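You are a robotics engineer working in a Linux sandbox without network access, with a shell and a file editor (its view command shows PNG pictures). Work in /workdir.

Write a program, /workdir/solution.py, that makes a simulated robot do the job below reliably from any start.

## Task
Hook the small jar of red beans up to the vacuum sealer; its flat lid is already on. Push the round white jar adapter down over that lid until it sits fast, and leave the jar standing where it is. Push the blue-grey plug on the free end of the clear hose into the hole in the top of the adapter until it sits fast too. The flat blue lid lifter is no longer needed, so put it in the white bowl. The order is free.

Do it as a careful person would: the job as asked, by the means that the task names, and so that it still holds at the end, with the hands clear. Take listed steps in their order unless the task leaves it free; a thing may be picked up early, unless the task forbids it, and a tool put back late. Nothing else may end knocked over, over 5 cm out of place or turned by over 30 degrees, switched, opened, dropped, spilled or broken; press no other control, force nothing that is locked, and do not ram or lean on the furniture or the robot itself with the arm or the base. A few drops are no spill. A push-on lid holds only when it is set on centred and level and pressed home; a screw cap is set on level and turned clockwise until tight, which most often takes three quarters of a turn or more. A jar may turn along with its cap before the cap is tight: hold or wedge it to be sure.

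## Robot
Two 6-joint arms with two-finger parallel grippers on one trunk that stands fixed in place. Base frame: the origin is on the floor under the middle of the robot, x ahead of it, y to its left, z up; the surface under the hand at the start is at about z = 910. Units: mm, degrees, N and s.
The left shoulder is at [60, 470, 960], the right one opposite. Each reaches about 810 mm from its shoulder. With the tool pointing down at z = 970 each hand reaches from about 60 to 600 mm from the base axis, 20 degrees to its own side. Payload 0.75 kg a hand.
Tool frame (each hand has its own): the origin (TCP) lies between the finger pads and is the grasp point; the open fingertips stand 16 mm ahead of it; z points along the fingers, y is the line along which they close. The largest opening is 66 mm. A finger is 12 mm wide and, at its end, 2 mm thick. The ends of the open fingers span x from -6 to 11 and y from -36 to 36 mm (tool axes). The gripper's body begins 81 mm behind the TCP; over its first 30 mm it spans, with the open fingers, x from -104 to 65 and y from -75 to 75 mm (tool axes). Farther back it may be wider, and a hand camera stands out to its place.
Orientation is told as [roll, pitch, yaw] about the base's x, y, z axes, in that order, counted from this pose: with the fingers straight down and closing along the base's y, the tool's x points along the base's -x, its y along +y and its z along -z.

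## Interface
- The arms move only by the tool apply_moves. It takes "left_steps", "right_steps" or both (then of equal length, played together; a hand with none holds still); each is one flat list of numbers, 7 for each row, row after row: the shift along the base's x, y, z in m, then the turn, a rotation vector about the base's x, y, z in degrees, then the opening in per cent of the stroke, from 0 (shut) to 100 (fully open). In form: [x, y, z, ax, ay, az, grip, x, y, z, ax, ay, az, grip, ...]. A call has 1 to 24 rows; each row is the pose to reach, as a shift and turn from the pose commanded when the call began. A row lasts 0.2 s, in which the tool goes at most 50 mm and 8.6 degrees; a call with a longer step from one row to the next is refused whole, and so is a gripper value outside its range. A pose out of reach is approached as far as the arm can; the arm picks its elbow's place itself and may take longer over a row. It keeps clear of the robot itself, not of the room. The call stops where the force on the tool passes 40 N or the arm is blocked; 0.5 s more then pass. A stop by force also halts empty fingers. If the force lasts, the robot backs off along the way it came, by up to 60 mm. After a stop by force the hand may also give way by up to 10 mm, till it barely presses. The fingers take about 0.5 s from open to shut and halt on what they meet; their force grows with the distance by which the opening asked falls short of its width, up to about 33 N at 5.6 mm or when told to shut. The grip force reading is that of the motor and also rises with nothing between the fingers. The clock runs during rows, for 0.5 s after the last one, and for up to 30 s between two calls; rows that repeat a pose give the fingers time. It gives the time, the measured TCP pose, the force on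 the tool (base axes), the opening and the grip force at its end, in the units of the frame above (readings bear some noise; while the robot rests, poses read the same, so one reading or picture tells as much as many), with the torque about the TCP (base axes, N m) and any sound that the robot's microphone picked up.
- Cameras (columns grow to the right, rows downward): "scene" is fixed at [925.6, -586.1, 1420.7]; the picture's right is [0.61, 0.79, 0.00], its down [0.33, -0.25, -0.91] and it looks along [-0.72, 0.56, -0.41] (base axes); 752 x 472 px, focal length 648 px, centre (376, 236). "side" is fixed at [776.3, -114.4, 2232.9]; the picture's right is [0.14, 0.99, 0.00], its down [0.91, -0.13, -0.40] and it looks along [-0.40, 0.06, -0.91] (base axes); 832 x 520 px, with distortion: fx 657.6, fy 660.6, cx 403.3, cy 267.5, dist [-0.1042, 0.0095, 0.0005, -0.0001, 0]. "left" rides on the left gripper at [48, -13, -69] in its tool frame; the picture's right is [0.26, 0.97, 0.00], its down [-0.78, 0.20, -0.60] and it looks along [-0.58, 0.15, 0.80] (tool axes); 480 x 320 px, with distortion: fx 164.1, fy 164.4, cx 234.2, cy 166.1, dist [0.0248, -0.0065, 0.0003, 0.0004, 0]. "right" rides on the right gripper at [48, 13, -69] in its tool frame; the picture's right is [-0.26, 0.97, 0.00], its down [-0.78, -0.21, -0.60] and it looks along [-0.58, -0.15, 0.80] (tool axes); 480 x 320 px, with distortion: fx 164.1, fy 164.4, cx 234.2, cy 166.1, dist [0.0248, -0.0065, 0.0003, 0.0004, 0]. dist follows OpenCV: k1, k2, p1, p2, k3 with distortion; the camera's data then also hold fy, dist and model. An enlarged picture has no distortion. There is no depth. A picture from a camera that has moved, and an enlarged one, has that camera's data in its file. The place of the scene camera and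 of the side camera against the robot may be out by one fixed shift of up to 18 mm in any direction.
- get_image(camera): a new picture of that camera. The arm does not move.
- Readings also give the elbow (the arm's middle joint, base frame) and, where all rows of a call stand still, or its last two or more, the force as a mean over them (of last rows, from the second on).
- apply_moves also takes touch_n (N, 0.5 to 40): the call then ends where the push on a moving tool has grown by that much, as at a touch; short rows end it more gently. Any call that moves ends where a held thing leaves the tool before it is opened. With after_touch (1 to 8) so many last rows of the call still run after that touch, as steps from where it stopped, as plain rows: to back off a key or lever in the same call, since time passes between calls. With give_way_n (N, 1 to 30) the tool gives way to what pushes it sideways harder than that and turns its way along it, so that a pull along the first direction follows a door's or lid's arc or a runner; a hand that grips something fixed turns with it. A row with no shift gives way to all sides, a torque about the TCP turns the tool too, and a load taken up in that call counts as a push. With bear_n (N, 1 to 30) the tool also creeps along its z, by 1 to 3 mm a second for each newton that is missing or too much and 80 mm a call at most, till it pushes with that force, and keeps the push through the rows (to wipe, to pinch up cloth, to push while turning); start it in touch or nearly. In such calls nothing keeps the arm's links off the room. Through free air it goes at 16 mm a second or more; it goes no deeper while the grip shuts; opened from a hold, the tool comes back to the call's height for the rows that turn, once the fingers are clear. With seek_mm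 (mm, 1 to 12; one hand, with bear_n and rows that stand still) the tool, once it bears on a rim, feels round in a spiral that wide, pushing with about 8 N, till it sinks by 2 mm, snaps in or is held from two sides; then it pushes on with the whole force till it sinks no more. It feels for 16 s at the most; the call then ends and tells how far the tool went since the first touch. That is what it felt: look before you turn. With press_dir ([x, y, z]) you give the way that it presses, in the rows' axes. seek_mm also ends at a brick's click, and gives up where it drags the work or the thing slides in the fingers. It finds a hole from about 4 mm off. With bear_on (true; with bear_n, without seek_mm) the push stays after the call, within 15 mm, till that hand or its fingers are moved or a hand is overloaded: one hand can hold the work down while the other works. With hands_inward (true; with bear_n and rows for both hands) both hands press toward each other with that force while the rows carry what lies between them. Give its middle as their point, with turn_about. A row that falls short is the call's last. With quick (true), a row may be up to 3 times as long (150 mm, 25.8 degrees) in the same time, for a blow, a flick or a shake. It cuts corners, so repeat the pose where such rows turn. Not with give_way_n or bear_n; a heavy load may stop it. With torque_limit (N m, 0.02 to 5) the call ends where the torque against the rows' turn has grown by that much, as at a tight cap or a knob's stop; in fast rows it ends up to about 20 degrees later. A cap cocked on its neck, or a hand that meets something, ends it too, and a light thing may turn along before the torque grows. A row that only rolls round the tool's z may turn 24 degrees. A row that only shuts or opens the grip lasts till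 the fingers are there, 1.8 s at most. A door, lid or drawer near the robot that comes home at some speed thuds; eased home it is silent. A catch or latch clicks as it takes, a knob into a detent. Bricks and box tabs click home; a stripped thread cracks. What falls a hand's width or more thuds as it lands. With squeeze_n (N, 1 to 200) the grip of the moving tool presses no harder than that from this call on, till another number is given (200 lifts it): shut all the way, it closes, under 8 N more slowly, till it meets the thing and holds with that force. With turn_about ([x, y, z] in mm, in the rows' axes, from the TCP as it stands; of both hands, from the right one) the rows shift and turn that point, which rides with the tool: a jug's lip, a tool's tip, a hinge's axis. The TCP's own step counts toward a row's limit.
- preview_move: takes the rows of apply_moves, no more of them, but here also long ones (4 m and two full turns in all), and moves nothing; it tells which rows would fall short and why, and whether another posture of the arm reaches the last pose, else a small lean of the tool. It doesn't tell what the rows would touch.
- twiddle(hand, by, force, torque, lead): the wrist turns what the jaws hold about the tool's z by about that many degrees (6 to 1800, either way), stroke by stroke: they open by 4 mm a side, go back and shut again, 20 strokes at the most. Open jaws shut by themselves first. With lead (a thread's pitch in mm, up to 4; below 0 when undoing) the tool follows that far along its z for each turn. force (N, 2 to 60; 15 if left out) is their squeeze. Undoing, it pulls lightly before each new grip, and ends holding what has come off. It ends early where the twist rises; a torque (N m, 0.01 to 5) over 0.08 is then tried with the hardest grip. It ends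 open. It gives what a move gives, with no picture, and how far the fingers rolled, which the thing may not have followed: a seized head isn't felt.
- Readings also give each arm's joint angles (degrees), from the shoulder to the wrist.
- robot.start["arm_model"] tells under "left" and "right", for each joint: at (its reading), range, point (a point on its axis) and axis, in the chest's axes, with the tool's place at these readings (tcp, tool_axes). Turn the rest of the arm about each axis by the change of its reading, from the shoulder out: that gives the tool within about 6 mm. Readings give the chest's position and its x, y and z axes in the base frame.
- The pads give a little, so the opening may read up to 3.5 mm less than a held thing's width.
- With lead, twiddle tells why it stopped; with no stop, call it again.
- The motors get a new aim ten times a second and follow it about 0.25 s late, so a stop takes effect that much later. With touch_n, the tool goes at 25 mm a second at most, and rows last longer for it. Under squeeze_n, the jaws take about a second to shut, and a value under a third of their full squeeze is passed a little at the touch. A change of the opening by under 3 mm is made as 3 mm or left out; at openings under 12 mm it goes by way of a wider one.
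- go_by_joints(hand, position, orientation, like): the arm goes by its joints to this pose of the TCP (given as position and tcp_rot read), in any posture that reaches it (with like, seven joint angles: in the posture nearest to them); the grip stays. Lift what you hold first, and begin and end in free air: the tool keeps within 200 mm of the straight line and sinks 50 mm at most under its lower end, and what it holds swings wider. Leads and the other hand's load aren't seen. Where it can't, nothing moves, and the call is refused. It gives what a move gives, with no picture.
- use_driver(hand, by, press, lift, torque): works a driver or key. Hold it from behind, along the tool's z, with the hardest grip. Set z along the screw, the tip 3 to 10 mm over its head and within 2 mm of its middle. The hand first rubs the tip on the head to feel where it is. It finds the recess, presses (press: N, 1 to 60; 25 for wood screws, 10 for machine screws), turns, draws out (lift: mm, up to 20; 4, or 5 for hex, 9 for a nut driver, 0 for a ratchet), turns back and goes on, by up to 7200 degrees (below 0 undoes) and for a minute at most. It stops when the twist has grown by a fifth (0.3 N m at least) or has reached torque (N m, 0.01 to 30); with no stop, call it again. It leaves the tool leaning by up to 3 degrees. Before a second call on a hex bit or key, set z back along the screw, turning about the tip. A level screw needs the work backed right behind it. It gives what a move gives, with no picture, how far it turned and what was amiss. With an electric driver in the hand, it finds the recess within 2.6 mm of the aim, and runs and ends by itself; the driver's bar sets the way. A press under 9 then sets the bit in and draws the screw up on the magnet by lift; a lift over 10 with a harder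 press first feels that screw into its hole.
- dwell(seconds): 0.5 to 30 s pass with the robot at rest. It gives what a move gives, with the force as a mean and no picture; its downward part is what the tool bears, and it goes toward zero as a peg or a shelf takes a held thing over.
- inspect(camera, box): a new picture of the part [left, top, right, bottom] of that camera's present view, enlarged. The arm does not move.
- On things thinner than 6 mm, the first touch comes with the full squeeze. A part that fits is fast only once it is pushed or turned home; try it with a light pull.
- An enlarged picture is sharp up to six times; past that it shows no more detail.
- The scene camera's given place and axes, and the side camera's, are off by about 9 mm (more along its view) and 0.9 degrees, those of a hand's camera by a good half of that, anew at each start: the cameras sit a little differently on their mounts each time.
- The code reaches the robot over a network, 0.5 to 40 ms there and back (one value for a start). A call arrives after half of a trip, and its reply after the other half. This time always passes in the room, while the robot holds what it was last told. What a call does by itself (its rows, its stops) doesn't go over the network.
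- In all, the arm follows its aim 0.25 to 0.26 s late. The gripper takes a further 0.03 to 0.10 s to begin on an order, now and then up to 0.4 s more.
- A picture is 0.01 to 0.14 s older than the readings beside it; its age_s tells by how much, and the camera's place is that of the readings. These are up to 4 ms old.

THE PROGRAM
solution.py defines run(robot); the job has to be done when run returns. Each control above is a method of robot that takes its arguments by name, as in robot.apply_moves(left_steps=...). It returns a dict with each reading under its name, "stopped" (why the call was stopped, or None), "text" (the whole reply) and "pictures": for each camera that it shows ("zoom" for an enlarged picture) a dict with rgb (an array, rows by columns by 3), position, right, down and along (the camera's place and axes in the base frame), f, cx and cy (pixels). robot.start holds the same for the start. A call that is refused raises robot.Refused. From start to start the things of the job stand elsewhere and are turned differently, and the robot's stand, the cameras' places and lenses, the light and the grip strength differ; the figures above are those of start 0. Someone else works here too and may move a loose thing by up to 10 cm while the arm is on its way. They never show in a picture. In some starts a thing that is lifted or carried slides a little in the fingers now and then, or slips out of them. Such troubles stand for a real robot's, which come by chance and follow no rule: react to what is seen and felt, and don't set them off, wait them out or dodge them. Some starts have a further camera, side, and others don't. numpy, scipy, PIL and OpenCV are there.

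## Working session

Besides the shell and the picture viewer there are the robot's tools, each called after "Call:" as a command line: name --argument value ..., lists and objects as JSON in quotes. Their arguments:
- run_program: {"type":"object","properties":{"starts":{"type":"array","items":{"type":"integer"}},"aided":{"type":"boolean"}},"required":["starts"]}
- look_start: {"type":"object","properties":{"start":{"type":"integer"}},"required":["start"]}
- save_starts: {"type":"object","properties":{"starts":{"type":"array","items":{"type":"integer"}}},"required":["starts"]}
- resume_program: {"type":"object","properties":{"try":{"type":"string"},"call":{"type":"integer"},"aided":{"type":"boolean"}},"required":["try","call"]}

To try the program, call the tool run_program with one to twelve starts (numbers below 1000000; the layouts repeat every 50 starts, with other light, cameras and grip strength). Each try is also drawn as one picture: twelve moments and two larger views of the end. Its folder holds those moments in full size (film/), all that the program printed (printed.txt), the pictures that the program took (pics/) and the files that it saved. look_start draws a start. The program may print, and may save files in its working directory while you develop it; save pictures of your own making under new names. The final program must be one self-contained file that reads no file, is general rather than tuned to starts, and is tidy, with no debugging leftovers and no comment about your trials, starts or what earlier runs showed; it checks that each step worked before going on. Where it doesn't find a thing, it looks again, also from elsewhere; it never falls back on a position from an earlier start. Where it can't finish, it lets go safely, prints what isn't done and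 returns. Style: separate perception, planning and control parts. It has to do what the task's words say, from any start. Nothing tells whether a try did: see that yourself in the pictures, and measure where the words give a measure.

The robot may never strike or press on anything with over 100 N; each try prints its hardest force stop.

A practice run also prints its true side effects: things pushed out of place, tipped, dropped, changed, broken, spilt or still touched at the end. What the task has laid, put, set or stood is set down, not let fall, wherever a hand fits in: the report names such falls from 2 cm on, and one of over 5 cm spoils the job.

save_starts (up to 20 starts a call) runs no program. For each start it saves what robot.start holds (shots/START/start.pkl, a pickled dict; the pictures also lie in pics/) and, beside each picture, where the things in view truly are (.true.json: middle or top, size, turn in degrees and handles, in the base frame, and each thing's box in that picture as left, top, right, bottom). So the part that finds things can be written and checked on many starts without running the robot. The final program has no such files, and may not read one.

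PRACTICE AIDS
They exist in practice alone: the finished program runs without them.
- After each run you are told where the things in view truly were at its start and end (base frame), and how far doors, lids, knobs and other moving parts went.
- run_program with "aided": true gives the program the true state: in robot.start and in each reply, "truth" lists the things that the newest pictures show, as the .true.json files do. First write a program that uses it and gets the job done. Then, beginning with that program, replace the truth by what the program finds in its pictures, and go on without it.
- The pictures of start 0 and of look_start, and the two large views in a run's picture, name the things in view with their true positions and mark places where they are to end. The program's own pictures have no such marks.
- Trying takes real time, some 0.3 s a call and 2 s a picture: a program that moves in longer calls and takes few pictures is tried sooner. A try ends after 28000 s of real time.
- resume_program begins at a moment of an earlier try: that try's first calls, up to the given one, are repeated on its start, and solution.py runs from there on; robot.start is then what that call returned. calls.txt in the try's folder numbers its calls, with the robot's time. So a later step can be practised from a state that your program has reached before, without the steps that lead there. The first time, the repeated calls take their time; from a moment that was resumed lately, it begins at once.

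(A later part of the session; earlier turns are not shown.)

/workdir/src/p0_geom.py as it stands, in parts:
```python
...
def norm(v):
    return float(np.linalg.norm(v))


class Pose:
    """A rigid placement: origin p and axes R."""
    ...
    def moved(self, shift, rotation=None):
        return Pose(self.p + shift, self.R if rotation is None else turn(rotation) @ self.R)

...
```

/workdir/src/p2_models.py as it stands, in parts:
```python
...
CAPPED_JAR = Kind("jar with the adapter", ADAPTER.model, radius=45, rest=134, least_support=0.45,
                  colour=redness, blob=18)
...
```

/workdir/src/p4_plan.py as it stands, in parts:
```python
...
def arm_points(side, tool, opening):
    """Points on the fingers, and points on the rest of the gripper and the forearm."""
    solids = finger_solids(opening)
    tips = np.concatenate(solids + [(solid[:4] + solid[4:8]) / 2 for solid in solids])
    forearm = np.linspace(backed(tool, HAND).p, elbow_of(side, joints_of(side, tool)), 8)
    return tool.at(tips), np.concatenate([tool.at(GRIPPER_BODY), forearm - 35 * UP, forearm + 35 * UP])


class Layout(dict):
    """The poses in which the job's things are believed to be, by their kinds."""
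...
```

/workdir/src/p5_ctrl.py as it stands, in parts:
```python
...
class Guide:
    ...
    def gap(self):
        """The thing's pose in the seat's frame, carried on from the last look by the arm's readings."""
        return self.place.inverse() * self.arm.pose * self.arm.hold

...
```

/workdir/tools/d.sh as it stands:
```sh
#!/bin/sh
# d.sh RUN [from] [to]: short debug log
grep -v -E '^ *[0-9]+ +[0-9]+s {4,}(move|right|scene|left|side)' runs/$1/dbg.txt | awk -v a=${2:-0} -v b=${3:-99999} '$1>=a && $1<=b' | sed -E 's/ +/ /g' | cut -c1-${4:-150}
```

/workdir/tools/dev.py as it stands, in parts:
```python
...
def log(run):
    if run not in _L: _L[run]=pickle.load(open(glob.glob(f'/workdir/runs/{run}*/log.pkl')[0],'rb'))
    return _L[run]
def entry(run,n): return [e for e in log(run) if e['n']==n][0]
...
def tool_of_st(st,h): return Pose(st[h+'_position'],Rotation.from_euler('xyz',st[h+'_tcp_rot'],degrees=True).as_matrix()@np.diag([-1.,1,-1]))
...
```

```bash
cd /workdir && cat > tools/tj.py <<'E'
# tj.py RUN [name-part]: changes of a thing's true pose over the calls
import pickle,glob,sys
L=pickle.load(open(glob.glob(f'/workdir/runs/{sys.argv[1]}*/log.pkl')[0],'rb')); key=sys.argv[2] if len(sys.argv)>2 else 'bean'
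last=None; seen=0
for e in L:
    for t in e['r'].get('truth',[]):
        if key in t['name'] and 'centre' in t:
            v=(t['centre'],t.get('tilt'),t.get('turn'))
            if v!=last: print(seen,'->',e['n'],v); last=v
            seen=e['n']
E
python tools/tj.py 019_start36; tools/d.sh 019_start36 146 196 150 | sed -E 's/li\[.*//'; python - <<'E'
import pickle
L=pickle.load(open('/workdir/runs/019_start36/log.pkl','rb'))
for e in L:
    if 146<=e['n']<=166 and e['name']=='apply_moves': print(e['n'],e['st']['left_position'],e['st']['left_tcp_rot'],e['st']['left_ft_force'])
E
```

```text
0 -> 1 ([500.0, 241.0, 971.0], 0, None)
1 -> 1 ([500.0, 240.0, 1032.0], 0, None)
1 -> 2 ([500.0, 241.0, 971.0], 0, None)
2 -> 2 ([500.0, 240.0, 1032.0], 0, None)
2 -> 3 ([500.0, 241.0, 971.0], 0, None)
3 -> 3 ([500.0, 240.0, 1032.0], 0, None)
3 -> 4 ([500.0, 241.0, 971.0], 0, None)
4 -> 4 ([500.0, 240.0, 1032.0], 0, None)
4 -> 5 ([500.0, 241.0, 971.0], 0, None)
5 -> 5 ([500.0, 240.0, 1032.0], 0, None)
5 -> 6 ([500.0, 241.0, 971.0], 0, None)
6 -> 6 ([500.0, 240.0, 1032.0], 0, None)
6 -> 7 ([500.0, 241.0, 971.0], 0, None)
7 -> 7 ([500.0, 240.0, 1032.0], 0, None)
7 -> 8 ([500.0, 241.0, 971.0], 0, None)
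8 -> 8 ([500.0, 240.0, 1032.0], 0, None)
8 -> 9 ([500.0, 241.0, 971.0], 0, None)
9 -> 9 ([500.0, 240.0, 1032.0], 0, None)
9 -> 10 ([500.0, 241.0, 971.0], 0, None)
10 -> 10 ([500.0, 240.0, 1032.0], 0, None)
10 -> 11 ([500.0, 241.0, 971.0], 0, None)
11 -> 11 ([500.0, 240.0, 1032.0], 0, None)
11 -> 12 ([500.0, 241.0, 971.0], 0, None)
12 -> 12 ([500.0, 240.0, 1032.0], 0, None)
12 -> 13 ([500.0, 241.0, 971.0], 0, None)
13 -> 13 ([500.0, 240.0, 1032.0], 0, None)
13 -> 14 ([500.0, 241.0, 971.0], 0, None)
14 -> 14 ([500.0, 240.0, 1032.0], 0, None)
14 -> 15 ([500.0, 241.0, 971.0], 0, None)
15 -> 15 ([500.0, 240.0, 1032.0], 0, None)
15 -> 16 ([500.0, 241.0, 971.0], 0, None)
16 -> 16 ([500.0, 240.0, 1032.0], 0, None)
16 -> 17 ([500.0, 241.0, 971.0], 0, None)
17 -> 17 ([500.0, 240.0, 1032.0], 0, None)
17 -> 18 ([500.0, 241.0, 971.0], 0, None)
18 -> 18 ([500.0, 240.0, 1032.0], 0, None)
18 -> 19 ([500.0, 241.0, 971.0], 0, None)
19 -> 19 ([500.0, 240.0, 1032.0], 0, None)
19 -> 20 ([500.0, 241.0, 971.0], 0, None)
20 -> 20 ([500.0, 240.0, 1032.0], 0, None)
20 -> 21 ([500.0, 241.0, 971.0], 0, None)
21 -> 21 ([500.0, 240.0, 1032.0], 0, None)
21 -> 22 ([500.0, 241.0, 971.0], 0, None)
22 -> 22 ([500.0, 240.0, 1032.0], 0, None)
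22 -> 23 ([500.0, 241.0, 971.0], 0, None)
23 -> 23 ([500.0, 240.0, 1032.0], 0, None)
23 -> 24 ([500.0, 241.0, 971.0], 0, None)
24 -> 24 ([500.0, 240.0, 1032.0], 0, None)
24 -> 25 ([500.0, 241.0, 971.0], 0, None)
25 -> 25 ([500.0, 240.0, 1032.0], 0, None)
25 -> 26 ([500.0, 241.0, 971.0], 0, None)
26 -> 26 ([500.0, 240.0, 1032.0], 0, None)
26 -> 27 ([500.0, 241.0, 971.0], 0, None)
27 -> 27 ([500.0, 240.0, 1032.0], 0, None)
27 -> 28 ([500.0, 241.0, 971.0], 0, None)
28 -> 28 ([500.0, 240.0, 1032.0], 0, None)
28 -> 29 ([500.0, 241.0, 971.0], 0, None)
29 -> 29 ([500.0, 240.0, 1032.0], 0, None)
29 -> 30 ([500.0, 241.0, 971.0], 0, None)
30 -> 30 ([500.0, 240.0, 1032.0], 0, None)
30 -> 31 ([500.0, 241.0, 971.0], 0, None)
31 -> 31 ([500.0, 240.0, 1032.0], 0, None)
31 -> 32 ([500.0, 241.0, 971.0], 0, None)
32 -> 32 ([500.0, 240.0, 1032.0], 0, None)
32 -> 33 ([500.0, 241.0, 971.0], 0, None)
33 -> 33 ([500.0, 240.0, 1032.0], 0, None)
33 -> 34 ([500.0, 241.0, 971.0], 0, None)
34 -> 34 ([500.0, 240.0, 1032.0], 0, None)
34 -> 35 ([500.0, 241.0, 971.0], 0, None)
35 -> 35 ([500.0, 240.0, 1032.0], 0, None)
35 -> 36 ([500.0, 241.0, 971.0], 0, None)
36 -> 36 ([500.0, 240.0, 1032.0], 0, None)
36 -> 37 ([500.0, 241.0, 971.0], 0, None)
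37 -> 37 ([500.0, 240.0, 1032.0], 0, None)
37 -> 38 ([500.0, 241.0, 971.0], 0, None)
38 -> 38 ([500.0, 240.0, 1032.0], 0, None)
38 -> 39 ([500.0, 241.0, 971.0], 0, None)
39 -> 39 ([500.0, 240.0, 1032.0], 0, None)
39 -> 40 ([500.0, 241.0, 971.0], 0, None)
40 -> 40 ([500.0, 240.0, 1032.0], 0, None)
40 -> 41 ([500.0, 241.0, 971.0], 0, None)
41 -> 41 ([500.0, 240.0, 1032.0], 0, None)
41 -> 42 ([500.0, 241.0, 971.0], 0, None)
42 -> 42 ([500.0, 240.0, 1032.0], 0, None)
42 -> 43 ([500.0, 241.0, 971.0], 0, None)
43 -> 43 ([500.0, 240.0, 1032.0], 0, None)
43 -> 44 ([500.0, 241.0, 971.0], 0, None)
44 -> 44 ([500.0, 240.0, 1032.0], 0, None)
44 -> 45 ([500.0, 241.0, 971.0], 0, None)
45 -> 45 ([500.0, 240.0, 1032.0], 0, None)
45 -> 46 ([500.0, 241.0, 971.0], 0, None)
46 -> 46 ([500.0, 240.0, 1032.0], 0, None)
46 -> 47 ([500.0, 241.0, 971.0], 0, None)
47 -> 47 ([500.0, 240.0, 1032.0], 0, None)
47 -> 48 ([500.0, 241.0, 971.0], 0, None)
48 -> 48 ([500.0, 240.0, 1032.0], 0, None)
48 -> 49 ([500.0, 241.0, 971.0], 0, None)
49 -> 49 ([500.0, 240.0, 1032.0], 0, None)
49 -> 50 ([500.0, 241.0, 971.0], 0, None)
50 -> 50 ([500.0, 240.0, 1032.0], 0, None)
50 -> 51 ([500.0, 241.0, 971.0], 0, None)
51 -> 51 ([500.0, 240.0, 1032.0], 0, None)
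51 -> 52 ([500.0, 241.0, 971.0], 0, None)
52 -> 52 ([500.0, 240.0, 1032.0], 0, None)
52 -> 53 ([500.0, 241.0, 971.0], 0, None)
53 -> 53 ([500.0, 240.0, 1032.0], 0, None)
53 -> 54 ([500.0, 241.0, 971.0], 0, None)
54 -> 54 ([500.0, 240.0, 1032.0], 0, None)
54 -> 55 ([500.0, 241.0, 971.0], 0, None)
55 -> 55 ([500.0, 240.0, 1032.0], 0, None)
55 -> 56 ([500.0, 241.0, 971.0], 0, None)
56 -> 56 ([500.0, 240.0, 1032.0], 0, None)
56 -> 57 ([500.0, 241.0, 971.0], 0, None)
57 -> 57 ([500.0, 240.0, 1032.0], 0, None)
57 -> 58 ([500.0, 241.0, 971.0], 0, None)
58 -> 58 ([500.0, 240.0, 1032.0], 0, None)
58 -> 59 ([500.0, 241.0, 971.0], 0, None)
59 -> 59 ([500.0, 240.0, 1032.0], 0, None)
59 -> 60 ([500.0, 241.0, 971.0], 0, None)
60 -> 60 ([500.0, 240.0, 1032.0], 0, None)
60 -> 61 ([500.0, 241.0, 971.0], 0, None)
61 -> 61 ([500.0, 240.0, 1032.0], 0, None)
61 -> 62 ([500.0, 241.0, 971.0], 0, None)
62 -> 62 ([500.0, 240.0, 1032.0], 0, None)
62 -> 63 ([500.0, 241.0, 971.0], 0, None)
63 -> 63 ([500.0, 240.0, 1032.0], 0, None)
63 -> 64 ([500.0, 241.0, 971.0], 0, None)
64 -> 64 ([500.0, 240.0, 1032.0], 0, None)
64 -> 65 ([500.0, 241.0, 971.0], 0, None)
65 -> 65 ([500.0, 240.0, 1032.0], 0, None)
65 -> 66 ([500.0, 241.0, 971.0], 0, None)
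66 -> 66 ([500.0, 240.0, 1032.0], 0, None)
66 -> 67 ([500.0, 241.0, 971.0], 0, None)
67 -> 67 ([500.0, 240.0, 1032.0], 0, None)
67 -> 68 ([500.0, 241.0, 971.0], 0, None)
68 -> 68 ([500.0, 240.0, 1032.0], 0, None)
68 -> 69 ([500.0, 241.0, 971.0], 0, None)
69 -> 69 ([500.0, 240.0, 1032.0], 0, None)
69 -> 70 ([500.0, 241.0, 971.0], 0, None)
70 -> 70 ([500.0, 240.0, 1032.0], 0, None)
70 -> 71 ([500.0, 241.0, 971.0], 0, None)
71 -> 71 ([500.0, 240.0, 1032.0], 0, None)
71 -> 72 ([500.0, 241.0, 971.0], 0, None)
72 -> 72 ([500.0, 240.0, 1032.0], 0, None)
72 -> 73 ([500.0, 241.0, 971.0], 0, None)
73 -> 73 ([500.0, 240.0, 1032.0], 0, None)
73 -> 74 ([500.0, 241.0, 971.0], 0, None)
74 -> 74 ([500.0, 240.0, 1032.0], 0, None)
74 -> 75 ([500.0, 241.0, 971.0], 0, None)
75 -> 75 ([500.0, 240.0, 1032.0], 0, None)
75 -> 76 ([500.0, 241.0, 971.0], 0, None)
76 -> 76 ([500.0, 240.0, 1032.0], 0, None)
76 -> 77 ([500.0, 241.0, 971.0], 0, None)
77 -> 77 ([500.0, 240.0, 1032.0], 0, None)
77 -> 78 ([500.0, 241.0, 971.0], 0, None)
78 -> 78 ([500.0, 240.0, 1032.0], 0, None)
78 -> 79 ([500.0, 241.0, 971.0], 0, None)
79 -> 79 ([500.0, 240.0, 1032.0], 0, None)
79 -> 80 ([500.0, 241.0, 971.0], 0, None)
80 -> 80 ([500.0, 240.0, 1032.0], 0, None)
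80 -> 81 ([500.0, 241.0, 971.0], 0, None)
81 -> 81 ([500.0, 240.0, 1032.0], 0, None)
81 -> 82 ([500.0, 241.0, 971.0], 0, None)
82 -> 82 ([500.0, 240.0, 1032.0], 0, None)
82 -> 83 ([500.0, 241.0, 971.0], 0, None)
83 -> 83 ([500.0, 240.0, 1032.0], 0, None)
83 -> 84 ([500.0, 241.0, 971.0], 0, None)
84 -> 84 ([500.0, 240.0, 1032.0], 0, None)
84 -> 85 ([500.0, 241.0, 971.0], 0, None)
85 -> 85 ([500.0, 240.0, 1032.0], 0, None)
85 -> 86 ([500.0, 241.0, 971.0], 0, None)
86 -> 86 ([500.0, 240.0, 1032.0], 0, None)
86 -> 87 ([500.0, 241.0, 971.0], 0, None)
87 -> 87 ([500.0, 240.0, 1032.0], 0, None)
87 -> 88 ([500.0, 241.0, 971.0], 0, None)
88 -> 88 ([500.0, 240.0, 1032.0], 0, None)
88 -> 89 ([500.0, 241.0, 971.0], 0, None)
89 -> 89 ([500.0, 240.0, 1032.0], 0, None)
89 -> 90 ([500.0, 241.0, 971.0], 0, None)
90 -> 90 ([500.0, 240.0, 1032.0], 0, None)
90 -> 91 ([500.0, 241.0, 971.0], 0, None)
91 -> 91 ([500.0, 240.0, 1032.0], 0, None)
91 -> 92 ([500.0, 241.0, 971.0], 0, None)
92 -> 92 ([500.0, 240.0, 1032.0], 0, None)
92 -> 93 ([500.0, 241.0, 971.0], 0, None)
93 -> 93 ([500.0, 240.0, 1032.0], 0, None)
93 -> 94 ([500.0, 241.0, 971.0], 0, None)
94 -> 94 ([500.0, 240.0, 1032.0], 0, None)
94 -> 95 ([500.0, 241.0, 971.0], 0, None)
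95 -> 95 ([500.0, 241.0, 1032.0], 0, None)
95 -> 96 ([500.0, 241.0, 971.0], 0, None)
96 -> 96 ([500.0, 241.0, 1032.0], 0, None)
96 -> 97 ([500.0, 241.0, 971.0], 0, None)
97 -> 97 ([500.0, 241.0, 1032.0], 0, None)
97 -> 98 ([500.0, 241.0, 971.0], 0, None)
98 -> 98 ([500.0, 241.0, 1032.0], 0, None)
98 -> 99 ([499.0, 241.0, 971.0], 1, None)
99 -> 99 ([499.0, 241.0, 1032.0], 1, None)
99 -> 100 ([499.0, 241.0, 971.0], 1, None)
100 -> 100 ([499.0, 242.0, 1032.0], 1, None)
100 -> 101 ([499.0, 241.0, 971.0], 1, None)
101 -> 101 ([499.0, 242.0, 1032.0], 1, None)
101 -> 102 ([499.0, 241.0, 971.0], 1, None)
102 -> 102 ([499.0, 242.0, 1032.0], 1, None)
102 -> 103 ([499.0, 241.0, 971.0], 1, None)
103 -> 103 ([499.0, 242.0, 1032.0], 1, None)
103 -> 104 ([498.0, 240.0, 972.0], 2, None)
104 -> 104 ([496.0, 240.0, 1033.0], 2, None)
104 -> 105 ([499.0, 240.0, 971.0], 0, None)
105 -> 105 ([499.0, 240.0, 1032.0], 0, None)
105 -> 106 ([499.0, 240.0, 971.0], 0, None)
106 -> 106 ([499.0, 240.0, 1032.0], 0, None)
106 -> 107 ([499.0, 240.0, 971.0], 0, None)
107 -> 107 ([499.0, 240.0, 1032.0], 0, None)
107 -> 108 ([499.0, 240.0, 971.0], 0, None)
108 -> 108 ([499.0, 240.0, 1032.0], 0, None)
108 -> 109 ([499.0, 240.0, 971.0], 0, None)
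109 -> 109 ([499.0, 240.0, 1032.0], 0, None)
109 -> 110 ([499.0, 240.0, 971.0], 0, None)
110 -> 110 ([499.0, 240.0, 1032.0], 0, None)
110 -> 111 ([499.0, 240.0, 971.0], 0, None)
111 -> 111 ([499.0, 240.0, 1032.0], 0, None)
111 -> 112 ([499.0, 240.0, 971.0], 0, None)
112 -> 112 ([499.0, 240.0, 1032.0], 0, None)
112 -> 113 ([499.0, 240.0, 971.0], 0, None)
113 -> 113 ([499.0, 240.0, 1032.0], 0, None)
113 -> 114 ([499.0, 240.0, 971.0], 0, None)
114 -> 114 ([499.0, 240.0, 1032.0], 0, None)
114 -> 115 ([499.0, 240.0, 971.0], 0, None)
115 -> 115 ([499.0, 240.0, 1032.0], 0, None)
115 -> 116 ([499.0, 240.0, 971.0], 0, None)
116 -> 116 ([499.0, 241.0, 1032.0], 0, None)
116 -> 117 ([499.0, 240.0, 971.0], 0, None)
117 -> 117 ([498.0, 241.0, 1032.0], 0, None)
117 -> 118 ([499.0, 241.0, 971.0], 1, None)
118 -> 118 ([499.0, 242.0, 1032.0], 1, None)
118 -> 119 ([499.0, 242.0, 972.0], 1, None)
119 -> 119 ([499.0, 243.0, 1032.0], 1, None)
119 -> 120 ([499.0, 241.0, 971.0], 1, None)
120 -> 120 ([500.0, 242.0, 1032.0], 1, None)
120 -> 121 ([499.0, 241.0, 971.0], 1, None)
121 -> 121 ([500.0, 242.0, 1032.0], 1, None)
121 -> 122 ([499.0, 241.0, 971.0], 1, None)
122 -> 122 ([500.0, 242.0, 1032.0], 1, None)
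122 -> 123 ([499.0, 241.0, 971.0], 0, None)
123 -> 123 ([499.0, 241.0, 1032.0], 0, None)
123 -> 124 ([499.0, 241.0, 971.0], 0, None)
124 -> 124 ([499.0, 241.0, 1032.0], 0, None)
124 -> 125 ([499.0, 241.0, 971.0], 0, None)
125 -> 125 ([499.0, 241.0, 1032.0], 0, None)
125 -> 126 ([499.0, 241.0, 971.0], 0, None)
126 -> 126 ([499.0, 241.0, 1032.0], 0, None)
126 -> 127 ([499.0, 241.0, 971.0], 0, None)
127 -> 127 ([499.0, 241.0, 1032.0], 0, None)
127 -> 128 ([499.0, 241.0, 971.0], 0, None)
128 -> 128 ([499.0, 241.0, 1032.0], 0, None)
128 -> 129 ([499.0, 241.0, 971.0], 0, None)
129 -> 129 ([499.0, 241.0, 1032.0], 0, None)
129 -> 130 ([499.0, 241.0, 971.0], 0, None)
130 -> 130 ([499.0, 241.0, 1032.0], 0, None)
130 -> 131 ([499.0, 241.0, 971.0], 0, None)
131 -> 131 ([499.0, 241.0, 1032.0], 0, None)
131 -> 132 ([499.0, 241.0, 971.0], 0, None)
132 -> 132 ([499.0, 241.0, 1032.0], 0, None)
132 -> 133 ([499.0, 241.0, 971.0], 0, None)
133 -> 133 ([499.0, 241.0, 1032.0], 0, None)
133 -> 134 ([499.0, 241.0, 971.0], 0, None)
134 -> 134 ([499.0, 241.0, 1032.0], 0, None)
134 -> 135 ([499.0, 241.0, 971.0], 0, None)
135 -> 135 ([499.0, 241.0, 1032.0], 0, None)
135 -> 136 ([499.0, 241.0, 971.0], 0, None)
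136 -> 136 ([499.0, 241.0, 1032.0], 0, None)
136 -> 137 ([499.0, 241.0, 971.0], 0, None)
137 -> 137 ([499.0, 241.0, 1032.0], 0, None)
137 -> 138 ([499.0, 241.0, 971.0], 0, None)
138 -> 138 ([499.0, 241.0, 1032.0], 0, None)
138 -> 139 ([499.0, 241.0, 971.0], 0, None)
139 -> 139 ([499.0, 241.0, 1032.0], 0, None)
139 -> 140 ([499.0, 241.0, 971.0], 0, None)
140 -> 140 ([499.0, 240.0, 1032.0], 0, None)
140 -> 141 ([499.0, 240.0, 971.0], 0, None)
141 -> 141 ([499.0, 240.0, 1032.0], 0, None)
141 -> 142 ([499.0, 240.0, 971.0], 0, None)
142 -> 142 ([499.0, 240.0, 1032.0], 0, None)
142 -> 143 ([499.0, 240.0, 971.0], 0, None)
143 -> 143 ([499.0, 240.0, 1032.0], 0, None)
143 -> 144 ([499.0, 240.0, 971.0], 0, None)
144 -> 144 ([499.0, 240.0, 1032.0], 0, None)
144 -> 145 ([499.0, 240.0, 971.0], 0, None)
145 -> 145 ([499.0, 240.0, 1032.0], 0, None)
145 -> 146 ([499.0, 240.0, 971.0], 0, None)
146 -> 146 ([499.0, 240.0, 1032.0], 0, None)
146 -> 147 ([499.0, 240.0, 971.0], 0, None)
147 -> 147 ([499.0, 240.0, 1032.0], 0, None)
147 -> 148 ([499.0, 240.0, 971.0], 0, None)
148 -> 148 ([499.0, 240.0, 1032.0], 0, None)
148 -> 149 ([499.0, 240.0, 971.0], 0, None)
149 -> 149 ([499.0, 240.0, 1032.0], 0, None)
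149 -> 150 ([499.0, 240.0, 971.0], 0, None)
150 -> 150 ([499.0, 240.0, 1032.0], 0, None)
150 -> 151 ([499.0, 240.0, 971.0], 0, None)
151 -> 151 ([499.0, 240.0, 1032.0], 0, None)
151 -> 152 ([499.0, 240.0, 971.0], 0, None)
152 -> 152 ([499.0, 240.0, 1032.0], 0, None)
152 -> 153 ([499.0, 240.0, 971.0], 0, None)
153 -> 153 ([499.0, 240.0, 1032.0], 0, None)
153 -> 154 ([499.0, 240.0, 971.0], 0, None)
154 -> 154 ([499.0, 240.0, 1032.0], 0, None)
154 -> 155 ([499.0, 240.0, 971.0], 0, None)
155 -> 155 ([499.0, 240.0, 1032.0], 0, None)
155 -> 156 ([499.0, 240.0, 971.0], 0, None)
156 -> 156 ([499.0, 240.0, 1032.0], 0, None)
156 -> 157 ([499.0, 240.0, 971.0], 0, None)
157 -> 157 ([499.0, 240.0, 1032.0], 0, None)
157 -> 158 ([499.0, 240.0, 971.0], 0, None)
158 -> 158 ([499.0, 240.0, 1032.0], 0, None)
158 -> 159 ([499.0, 240.0, 971.0], 0, None)
159 -> 159 ([499.0, 240.0, 1032.0], 0, None)
159 -> 160 ([499.0, 240.0, 971.0], 0, None)
160 -> 160 ([499.0, 240.0, 1032.0], 0, None)
160 -> 161 ([499.0, 240.0, 971.0], 0, None)
161 -> 161 ([499.0, 240.0, 1032.0], 0, None)
161 -> 162 ([499.0, 240.0, 971.0], 0, None)
162 -> 162 ([499.0, 240.0, 1032.0], 0, None)
162 -> 163 ([499.0, 240.0, 971.0], 0, None)
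163 -> 163 ([499.0, 240.0, 1032.0], 0, None)
163 -> 164 ([499.0, 240.0, 971.0], 0, None)
164 -> 164 ([499.0, 240.0, 1032.0], 0, None)
164 -> 165 ([499.0, 240.0, 971.0], 0, None)
165 -> 165 ([499.0, 240.0, 1032.0], 0, None)
165 -> 166 ([499.0, 240.0, 971.0], 0, None)
166 -> 166 ([499.0, 240.0, 1032.0], 0, None)
166 -> 167 ([499.0, 240.0, 971.0], 0, None)
167 -> 167 ([499.0, 240.0, 1032.0], 0, None)
167 -> 168 ([499.0, 240.0, 971.0], 0, None)
168 -> 168 ([499.0, 240.0, 1032.0], 0, None)
168 -> 169 ([499.0, 240.0, 971.0], 0, None)
169 -> 169 ([499.0, 240.0, 1032.0], 0, None)
169 -> 170 ([499.0, 240.0, 971.0], 0, None)
170 -> 170 ([499.0, 240.0, 1032.0], 0, None)
170 -> 171 ([499.0, 240.0, 971.0], 0, None)
171 -> 171 ([499.0, 240.0, 1032.0], 0, None)
171 -> 172 ([499.0, 240.0, 971.0], 0, None)
172 -> 172 ([499.0, 240.0, 1032.0], 0, None)
172 -> 173 ([499.0, 240.0, 971.0], 0, None)
173 -> 173 ([499.0, 240.0, 1032.0], 0, None)
173 -> 174 ([499.0, 240.0, 971.0], 0, None)
174 -> 174 ([499.0, 240.0, 1032.0], 0, None)
174 -> 175 ([499.0, 240.0, 971.0], 0, None)
175 -> 175 ([499.0, 240.0, 1032.0], 0, None)
175 -> 176 ([499.0, 240.0, 971.0], 0, None)
176 -> 176 ([499.0, 240.0, 1032.0], 0, None)
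176 -> 177 ([499.0, 240.0, 971.0], 0, None)
177 -> 177 ([499.0, 240.0, 1032.0], 0, None)
177 -> 178 ([499.0, 240.0, 971.0], 0, None)
178 -> 178 ([499.0, 240.0, 1032.0], 0, None)
178 -> 179 ([499.0, 240.0, 971.0], 0, None)
179 -> 179 ([499.0, 240.0, 1032.0], 0, None)
179 -> 180 ([499.0, 240.0, 971.0], 0, None)
180 -> 180 ([499.0, 240.0, 1032.0], 0, None)
180 -> 181 ([499.0, 240.0, 971.0], 0, None)
181 -> 181 ([499.0, 240.0, 1032.0], 0, None)
181 -> 182 ([499.0, 240.0, 971.0], 0, None)
182 -> 182 ([499.0, 240.0, 1032.0], 0, None)
182 -> 183 ([499.0, 240.0, 971.0], 0, None)
183 -> 183 ([499.0, 240.0, 1032.0], 0, None)
183 -> 184 ([499.0, 240.0, 971.0], 0, None)
184 -> 184 ([499.0, 240.0, 1032.0], 0, None)
184 -> 185 ([499.0, 240.0, 971.0], 0, None)
185 -> 185 ([499.0, 240.0, 1032.0], 0, None)
185 -> 186 ([499.0, 240.0, 971.0], 0, None)
186 -> 186 ([499.0, 240.0, 1032.0], 0, None)
186 -> 187 ([499.0, 240.0, 971.0], 0, None)
187 -> 187 ([499.0, 240.0, 1032.0], 0, None)
187 -> 188 ([499.0, 240.0, 971.0], 0, None)
188 -> 188 ([499.0, 240.0, 1032.0], 0, None)
188 -> 189 ([499.0, 240.0, 971.0], 0, None)
189 -> 189 ([499.0, 240.0, 1032.0], 0, None)
189 -> 190 ([499.0, 240.0, 971.0], 0, None)
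190 -> 190 ([499.0, 240.0, 1032.0], 0, None)
190 -> 191 ([499.0, 240.0, 971.0], 0, None)
191 -> 191 ([499.0, 240.0, 1032.0], 0, None)
191 -> 192 ([499.0, 240.0, 971.0], 0, None)
192 -> 192 ([499.0, 240.0, 1032.0], 0, None)
192 -> 193 ([497.0, 235.0, 971.0], 0, None)
193 -> 193 ([497.0, 235.0, 1032.0], 0, None)
193 -> 194 ([497.0, 235.0, 971.0], 0, None)
194 -> 194 ([497.0, 235.0, 1032.0], 0, None)
194 -> 195 ([497.0, 235.0, 971.0], 0, None)
195 -> 195 ([497.0, 235.0, 1032.0], 0, None)
195 -> 196 ([497.0, 235.0, 971.0], 0, None)
196 -> 196 ([497.0, 235.0, 1032.0], 0, None)
196 -> 197 ([497.0, 235.0, 971.0], 0, None)
197 -> 197 ([497.0, 235.0, 1032.0], 0, None)
197 -> 198 ([497.0, 235.0, 971.0], 0, None)
198 -> 198 ([497.0, 235.0, 1032.0], 0, None)
198 -> 199 ([497.0, 235.0, 971.0], 0, None)
199 -> 199 ([497.0, 235.0, 1032.0], 0, None)
199 -> 200 ([497.0, 235.0, 971.0], 0, None)
200 -> 200 ([497.0, 235.0, 1032.0], 0, None)
200 -> 201 ([497.0, 235.0, 971.0], 0, None)
201 -> 201 ([497.0, 235.0, 1032.0], 0, None)
201 -> 202 ([497.0, 235.0, 971.0], 0, None)
202 -> 202 ([497.0, 235.0, 1032.0], 0, None)
202 -> 203 ([497.0, 235.0, 971.0], 0, None)
203 -> 203 ([497.0, 235.0, 1032.0], 0, None)
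203 -> 204 ([497.0, 235.0, 971.0], 0, None)
204 -> 204 ([497.0, 235.0, 1032.0], 0, None)
204 -> 205 ([497.0, 235.0, 971.0], 0, None)
205 -> 205 ([497.0, 235.0, 1032.0], 0, None)
205 -> 206 ([497.0, 235.0, 971.0], 0, None)
206 -> 206 ([497.0, 235.0, 1032.0], 0, None)
206 -> 207 ([497.0, 235.0, 971.0], 0, None)
207 -> 207 ([497.0, 235.0, 1032.0], 0, None)
207 -> 208 ([497.0, 235.0, 971.0], 0, None)
208 -> 208 ([497.0, 235.0, 1032.0], 0, None)
208 -> 209 ([497.0, 235.0, 971.0], 0, None)
209 -> 209 ([497.0, 235.0, 1032.0], 0, None)
209 -> 210 ([497.0, 235.0, 971.0], 0, None)
210 -> 210 ([497.0, 235.0, 1032.0], 0, None)
210 -> 211 ([497.0, 235.0, 971.0], 0, None)
211 -> 211 ([497.0, 235.0, 1032.0], 0, None)
211 -> 212 ([497.0, 235.0, 971.0], 0, None)
212 -> 212 ([497.0, 235.0, 1032.0], 0, None)
212 -> 213 ([497.0, 235.0, 971.0], 0, None)
213 -> 213 ([497.0, 235.0, 1032.0], 0, None)
213 -> 214 ([497.0, 235.0, 971.0], 0, None)
214 -> 214 ([497.0, 235.0, 1032.0], 0, None)
214 -> 215 ([497.0, 235.0, 971.0], 0, None)
215 -> 215 ([497.0, 235.0, 1032.0], 0, None)
215 -> 216 ([497.0, 235.0, 971.0], 0, None)
216 -> 216 ([497.0, 235.0, 1032.0], 0, None)
216 -> 217 ([497.0, 235.0, 971.0], 0, None)
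217 -> 217 ([497.0, 235.0, 1032.0], 0, None)
217 -> 218 ([497.0, 235.0, 971.0], 0, None)
218 -> 218 ([497.0, 235.0, 1032.0], 0, None)
218 -> 219 ([497.0, 235.0, 971.0], 0, None)
219 -> 219 ([497.0, 235.0, 1032.0], 0, None)
219 -> 220 ([497.0, 235.0, 971.0], 0, None)
220 -> 220 ([497.0, 235.0, 1032.0], 0, None)
220 -> 221 ([497.0, 235.0, 971.0], 0, None)
221 -> 221 ([497.0, 235.0, 1032.0], 0, None)
221 -> 222 ([497.0, 235.0, 971.0], 0, None)
222 -> 222 ([497.0, 235.0, 1032.0], 0, None)
222 -> 223 ([497.0, 235.0, 971.0], 0, None)
223 -> 223 ([497.0, 235.0, 1032.0], 0, None)
223 -> 224 ([497.0, 235.0, 971.0], 0, None)
224 -> 224 ([497.0, 235.0, 1032.0], 0, None)
224 -> 225 ([497.0, 235.0, 971.0], 0, None)
225 -> 225 ([497.0, 235.0, 1032.0], 0, None)
225 -> 226 ([497.0, 235.0, 971.0], 0, None)
226 -> 226 ([497.0, 235.0, 1032.0], 0, None)
226 -> 227 ([497.0, 235.0, 971.0], 0, None)
227 -> 227 ([497.0, 235.0, 1032.0], 0, None)
227 -> 228 ([497.0, 235.0, 971.0], 0, None)
228 -> 228 ([497.0, 235.0, 1032.0], 0, None)
228 -> 229 ([497.0, 235.0, 971.0], 0, None)
229 -> 229 ([497.0, 235.0, 1032.0], 0, None)
229 -> 230 ([497.0, 235.0, 971.0], 0, None)
230 -> 230 ([497.0, 235.0, 1032.0], 0, None)
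230 -> 231 ([497.0, 235.0, 971.0], 0, None)
231 -> 231 ([497.0, 235.0, 1032.0], 0, None)
231 -> 232 ([497.0, 235.0, 971.0], 0, None)
232 -> 232 ([497.0, 235.0, 1032.0], 0, None)
232 -> 233 ([497.0, 235.0, 971.0], 0, None)
233 -> 233 ([497.0, 235.0, 1032.0], 0, None)
233 -> 234 ([497.0, 235.0, 971.0], 0, None)
234 -> 234 ([497.0, 235.0, 1032.0], 0, None)
234 -> 235 ([497.0, 235.0, 971.0], 0, None)
235 -> 235 ([497.0, 235.0, 1032.0], 0, None)
235 -> 236 ([497.0, 235.0, 971.0], 0, None)
236 -> 236 ([498.0, 235.0, 1032.0], 0, None)
236 -> 237 ([498.0, 235.0, 971.0], 1, None)
237 -> 237 ([498.0, 235.0, 1032.0], 1, None)
237 -> 238 ([498.0, 235.0, 971.0], 1, None)
238 -> 238 ([498.0, 235.0, 1032.0], 1, None)
238 -> 239 ([497.0, 235.0, 971.0], 0, None)
239 -> 239 ([497.0, 235.0, 1032.0], 0, None)
239 -> 240 ([497.0, 235.0, 971.0], 0, None)
240 -> 240 ([497.0, 235.0, 1032.0], 0, None)
240 -> 241 ([497.0, 235.0, 971.0], 0, None)
241 -> 241 ([497.0, 235.0, 1032.0], 0, None)
241 -> 242 ([497.0, 235.0, 971.0], 0, None)
242 -> 242 ([497.0, 235.0, 1032.0], 0, None)
242 -> 243 ([497.0, 235.0, 971.0], 0, None)
243 -> 243 ([497.0, 235.0, 1032.0], 0, None)
243 -> 244 ([497.0, 235.0, 971.0], 0, None)
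244 -> 244 ([497.0, 235.0, 1032.0], 0, None)
244 -> 245 ([497.0, 235.0, 971.0], 0, None)
245 -> 245 ([497.0, 235.0, 1032.0], 0, None)
245 -> 246 ([497.0, 235.0, 971.0], 0, None)
246 -> 246 ([497.0, 235.0, 1032.0], 0, None)
246 -> 247 ([497.0, 235.0, 971.0], 0, None)
247 -> 247 ([497.0, 235.0, 1032.0], 0, None)
247 -> 248 ([497.0, 235.0, 971.0], 0, None)
248 -> 248 ([497.0, 235.0, 1032.0], 0, None)
248 -> 249 ([497.0, 235.0, 971.0], 0, None)
249 -> 249 ([497.0, 235.0, 1032.0], 0, None)
249 -> 250 ([497.0, 235.0, 971.0], 0, None)
250 -> 250 ([497.0, 235.0, 1032.0], 0, None)
250 -> 251 ([497.0, 235.0, 971.0], 0, None)
251 -> 251 ([497.0, 235.0, 1032.0], 0, None)
251 -> 252 ([497.0, 235.0, 971.0], 0, None)
252 -> 252 ([497.0, 235.0, 1032.0], 0, None)
252 -> 253 ([497.0, 235.0, 971.0], 0, None)
253 -> 253 ([497.0, 235.0, 1032.0], 0, None)
147 189s take plug left final False cost 0.4 [ -5. 22. 98. -35. 59. -82.]
153 199s standoff 110 plug [437.5 334.8 909.4] err [-4.5 -4.2 -6.6] head -87 pitch -4 roll 1 sup 0.95 seen 1.00
157 203s standoff 40 plug [435.6 335.1 908.9] err [-6.4 -3.9 -7.1] head -88 pitch -3 roll 0 sup 0.85 seen 1.00
159 204s standoff 10 plug [435. 335.1 907.8] err [-7. -3.9 -8.2] head -87 pitch 1 roll 4 sup 0.77 seen 1.00
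161 207s miss [-0.3 0.6 2.3]
162 208s width 16.3
165 211s hold [-19.3 0. 0.3] [ 0. 59.7 0. ] (array([-19.1, 0.5, 1.9]), array([-6.3, 59.9, -7.9]), np.float64(0.87), np.float64(0.62))
168 214s lowered ja[499 240 971] t0 ad[ 499 240 1044] t0 pl[387 333 919] t91 
171 218s released ja[499 240 971] t0 ad[ 499 240 1044] t0 pl[393 333 916] t90 
175 227s check left plug [394.4 332.1 914.3] err [ 1.4 -0.9 -1.7] head -70 pitch -3 roll 3 sup 1.00 seen 1.00
175 227s take plug left final True cost 2.4 [ -30. 12. 105. 13. 54. -146.]
181 242s standoff 110 plug [401.1 327. 917.8] err [ 8.1 -6. 1.8] head -73 pitch 2 roll 2 sup 0.91 seen 1.00
183 244s standoff 40 plug [399.7 327.6 917.7] err [ 6.7 -5.4 1.7] head -73 pitch 2 roll 1 sup 0.76 seen 1.00
187 247s standoff 10 plug [399.2 328.1 917.5] err [ 6.2 -4.9 1.5] head -74 pitch 2 roll -0 sup 0.67 seen 1.00
189 249s miss [1.5 0.9 1.5]
190 251s width 16.9
193 261s carried plug [ -2. 32. 79. -93. 87. -73.]
146 [512.0, 232.2, 1126.6] [6.6, -8.8, -29.3] [-13.7, 8.4, -8.5]
147 [512.1, 232.1, 1126.5] [6.6, -8.8, -29.3] [-10.9, 5.4, -6.2]
148 [511.7, 231.6, 1126.4] [6.4, -8.5, -29.3] [-20.5, 11.6, -13.8]
149 [455.4, 376.4, 1077.0] [-3.8, 17.6, 75.1] [19.9, -1.7, 6.5]
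150 [436.3, 395.1, 1012.8] [1.8, 22.8, 96.1] [2.0, 0.2, 6.1]
151 [438.0, 392.8, 1009.3] [1.0, 23.9, 95.9] [14.8, -0.9, 3.7]
152 [438.4, 393.9, 1014.4] [0.2, 24.4, 95.5] [1.0, -1.8, -8.5]
154 [433.2, 358.8, 954.1] [-1.1, 24.2, 93.1] [2.8, 0.1, 5.6]
155 [433.4, 358.4, 947.8] [0.2, 24.2, 93.6] [-13.6, 1.8, -2.7]
156 [434.8, 358.4, 949.4] [-0.1, 24.0, 93.4] [1.0, 1.4, -5.6]
158 [435.0, 344.9, 925.5] [-0.9, 24.3, 91.9] [2.9, 1.1, 6.6]
160 [434.8, 340.0, 918.2] [-1.1, 24.2, 92.3] [3.7, 5.3, 16.4]
161 [435.4, 339.3, 918.2] [-1.1, 24.4, 92.7] [-13.6, 7.3, 10.5]
162 [437.3, 338.3, 918.0] [-1.5, 24.5, 92.6] [-11.4, 5.8, 7.0]
163 [433.5, 335.9, 940.6] [-0.3, 24.2, 92.6] [1.0, 0.1, -9.3]
164 [383.9, 333.2, 962.6] [-1.5, 24.6, 94.6] [15.3, -1.0, -0.1]
166 [382.2, 333.3, 936.8] [-1.9, 24.3, 94.6] [2.0, 1.3, 7.8]
```

```bash
cd /workdir && cat > tools/tj.py <<'E'
# tj.py RUN [min mm]: jumps of the things' true places over the calls (while not in a hand)
import pickle,glob,sys,numpy as np
L=pickle.load(open(glob.glob(f'/workdir/runs/{sys.argv[1]}*/log.pkl')[0],'rb')); lim=float(sys.argv[2]) if len(sys.argv)>2 else 2.5
names=sys.argv[3:] or ['sealed bean jar','used dish']
last={}; out=[]
for e in L:
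    for t in e['r'].get('truth',[]):
        if t['name'] in names and 'centre' in t:
            c=np.array(t['centre'])
            if t['name'] not in last or np.linalg.norm(c-last[t['name']])>lim: out.append('%d %s %s t%s'%(e['n'],t['name'][-8:],c.astype(int).tolist(),t.get('tilt'))); last[t['name']]=c
print('; '.join(out[:24]))
E
python tools/tj.py 019_start36; python tools/gf.py 019_start36 2 194-197 >/dev/null; python - <<'E'
exec(open('/workdir/tools/dev.py').read())
e=entry('019_start36',193); p=entry('019_start36',192)
print(len(e['kw']['left_steps'])//7, p['st']['left_position'], e['st']['left_position'],[k for k in entry('019_start36',192)['kw']])
lay=Layout({CAPPED_JAR:Pose([499,240,1018])})
b=tool_of_st(p['st'],'left')
for r in np.array(e['kw']['left_steps']).reshape(-1,7):
    t=b.moved(r[:3]*1000,r[3:6]); tips,body=arm_points('left',t,17); print('%s %.0f/%.0f'%(t.p.astype(int).tolist(),lay.gap(tips),lay.gap(body)),end=' ')
E
```

```text
1 bean jar [500, 241, 971] t0; 1 sed dish [336, -140, 944] t0; 193 bean jar [497, 235, 971] t0
14 [416.4, 230.1, 1090.3] [507.1, 251.0, 1120.3] ['left_steps']
[421, 227, 1092] 37/48 [426, 226, 1095] 33/48 [432, 225, 1098] 31/49 [439, 225, 1102] 30/51 [446, 225, 1106] 30/54 [454, 227, 1110] 31/57 [462, 229, 1114] 33/60 [470, 232, 1118] 36/60 [479, 236, 1122] 39/62 [488, 241, 1126] 44/64 [498, 247, 1130] 49/66 [508, 253, 1134] 54/68 [507, 253, 1120] 41/66 [507, 253, 1120] 41/66 
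```

View /workdir/view/m.png

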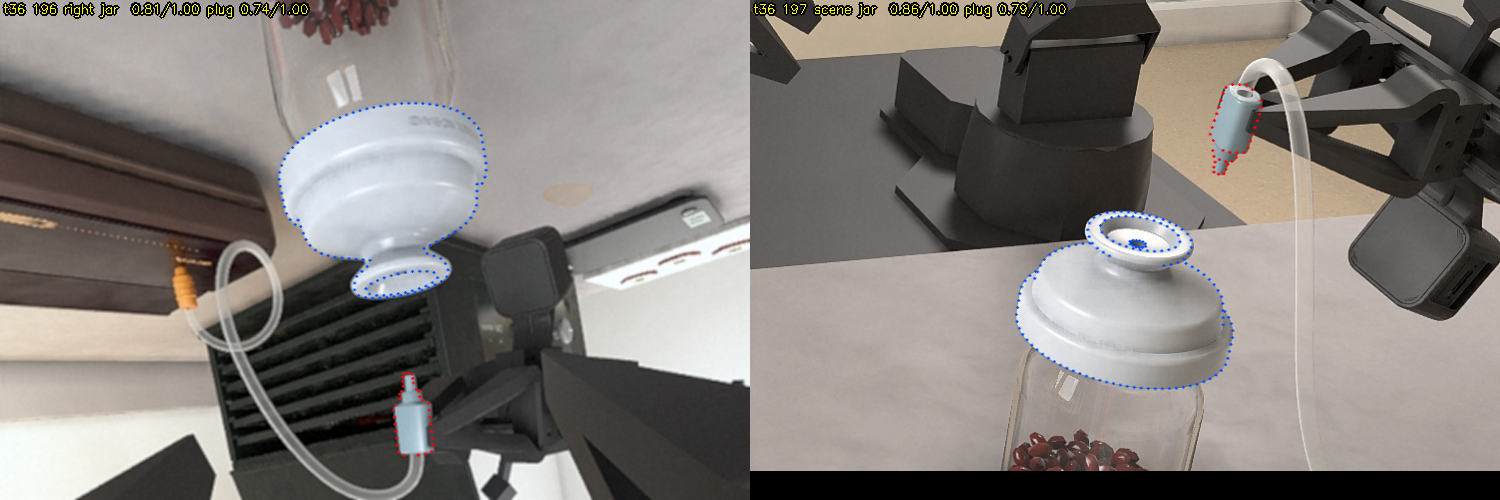

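```bash
cd /workdir && cat /tmp/k.py; cp /tmp/k.py tools/k.py
```

```text
exec(open('/workdir/tools/dev.py').read())
def layout_of(T):
    c=lambda n:np.array(T[n]['centre'])
    return Layout({JAR:Pose(c('sealed bean jar')+[0,0,63]),ADAPTER:Pose(c('jar sealer adapter')-[0,0,26]),BOWL:Pose(c('used dish')-[0,0,34]),
     LIFTER:Pose(c('lid lifter')-[0,0,9],lying(T['lid lifter']['yaw'])),PLUG:PLUG.placed(c('grey hose plug'),lying(-78))})
def desc(t): return '%4d/%3d'%(heading_of(t.R@[-1,0,0] if abs(t.axis[2])>.7 else t.axis),angle_between(t.axis,-UP))
if __name__=='__main__':
  for i in range(int(sys.argv[1]),int(sys.argv[2])):
    T=truth_of(i); T.setdefault('grey hose plug',{'centre':[442,339,916]}); L=layout_of(T); out='%2d'%i; t0=time.time()
    def step(k):
        global out,L
        out+=' |'
        for n in range(3):
            t=plan_transfer(L,k,goal_of(L,k),4+2*n)
            if t is None: out+=' NONE'; break
            g=grip_frame(k,L[k])*t.grasp; h=hold_of(k,g,levelled(k,L[k])); e=t.end*h.inverse()
            out+=' %s%s>%s c%.1f g%.0f'%(t.side[0],desc(g),desc(e),t.cost,L.clearance(t.side,g,GRIPS[k].opening,[k]))
            if k.long: out+='' if abs(t.grasp.R[1,1])>.999 else '*'
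            if route(L,t.side,home(t.side),backed(g,110),GRIPS[k].opening) is None: out+=' NOROUTE1'
            if route(L,t.side,g.moved(30*UP),e.moved((35 if not t.final or k is PLUG else 75)*UP),0,k,h) is None: out+=' NOROUTE2'
            if not t.final: out+=' RELAY%s'%(np.round(t.end.at(k.middle)-L[k].at(k.middle))[:2].astype(int))
            elif k in SEATS: out+=' w%d'%len(watch_posts(L,t.end.p+16*UP))
            L[k]=t.end
            if route(L,t.side,backed(e,60).moved(20*UP),home(t.side),66) is None: out+=' NOROUTE3'
            if t.final: break
        if k is ADAPTER: L=L.capped(L[k])
        if k is LIFTER: L.pop(k)
    for k in ((ADAPTER,LIFTER) if adapter_goes_first(L) else (LIFTER,ADAPTER)): step(k)
    step(PLUG)
    print(out,'%.0fs'%(time.time()-t0))
```

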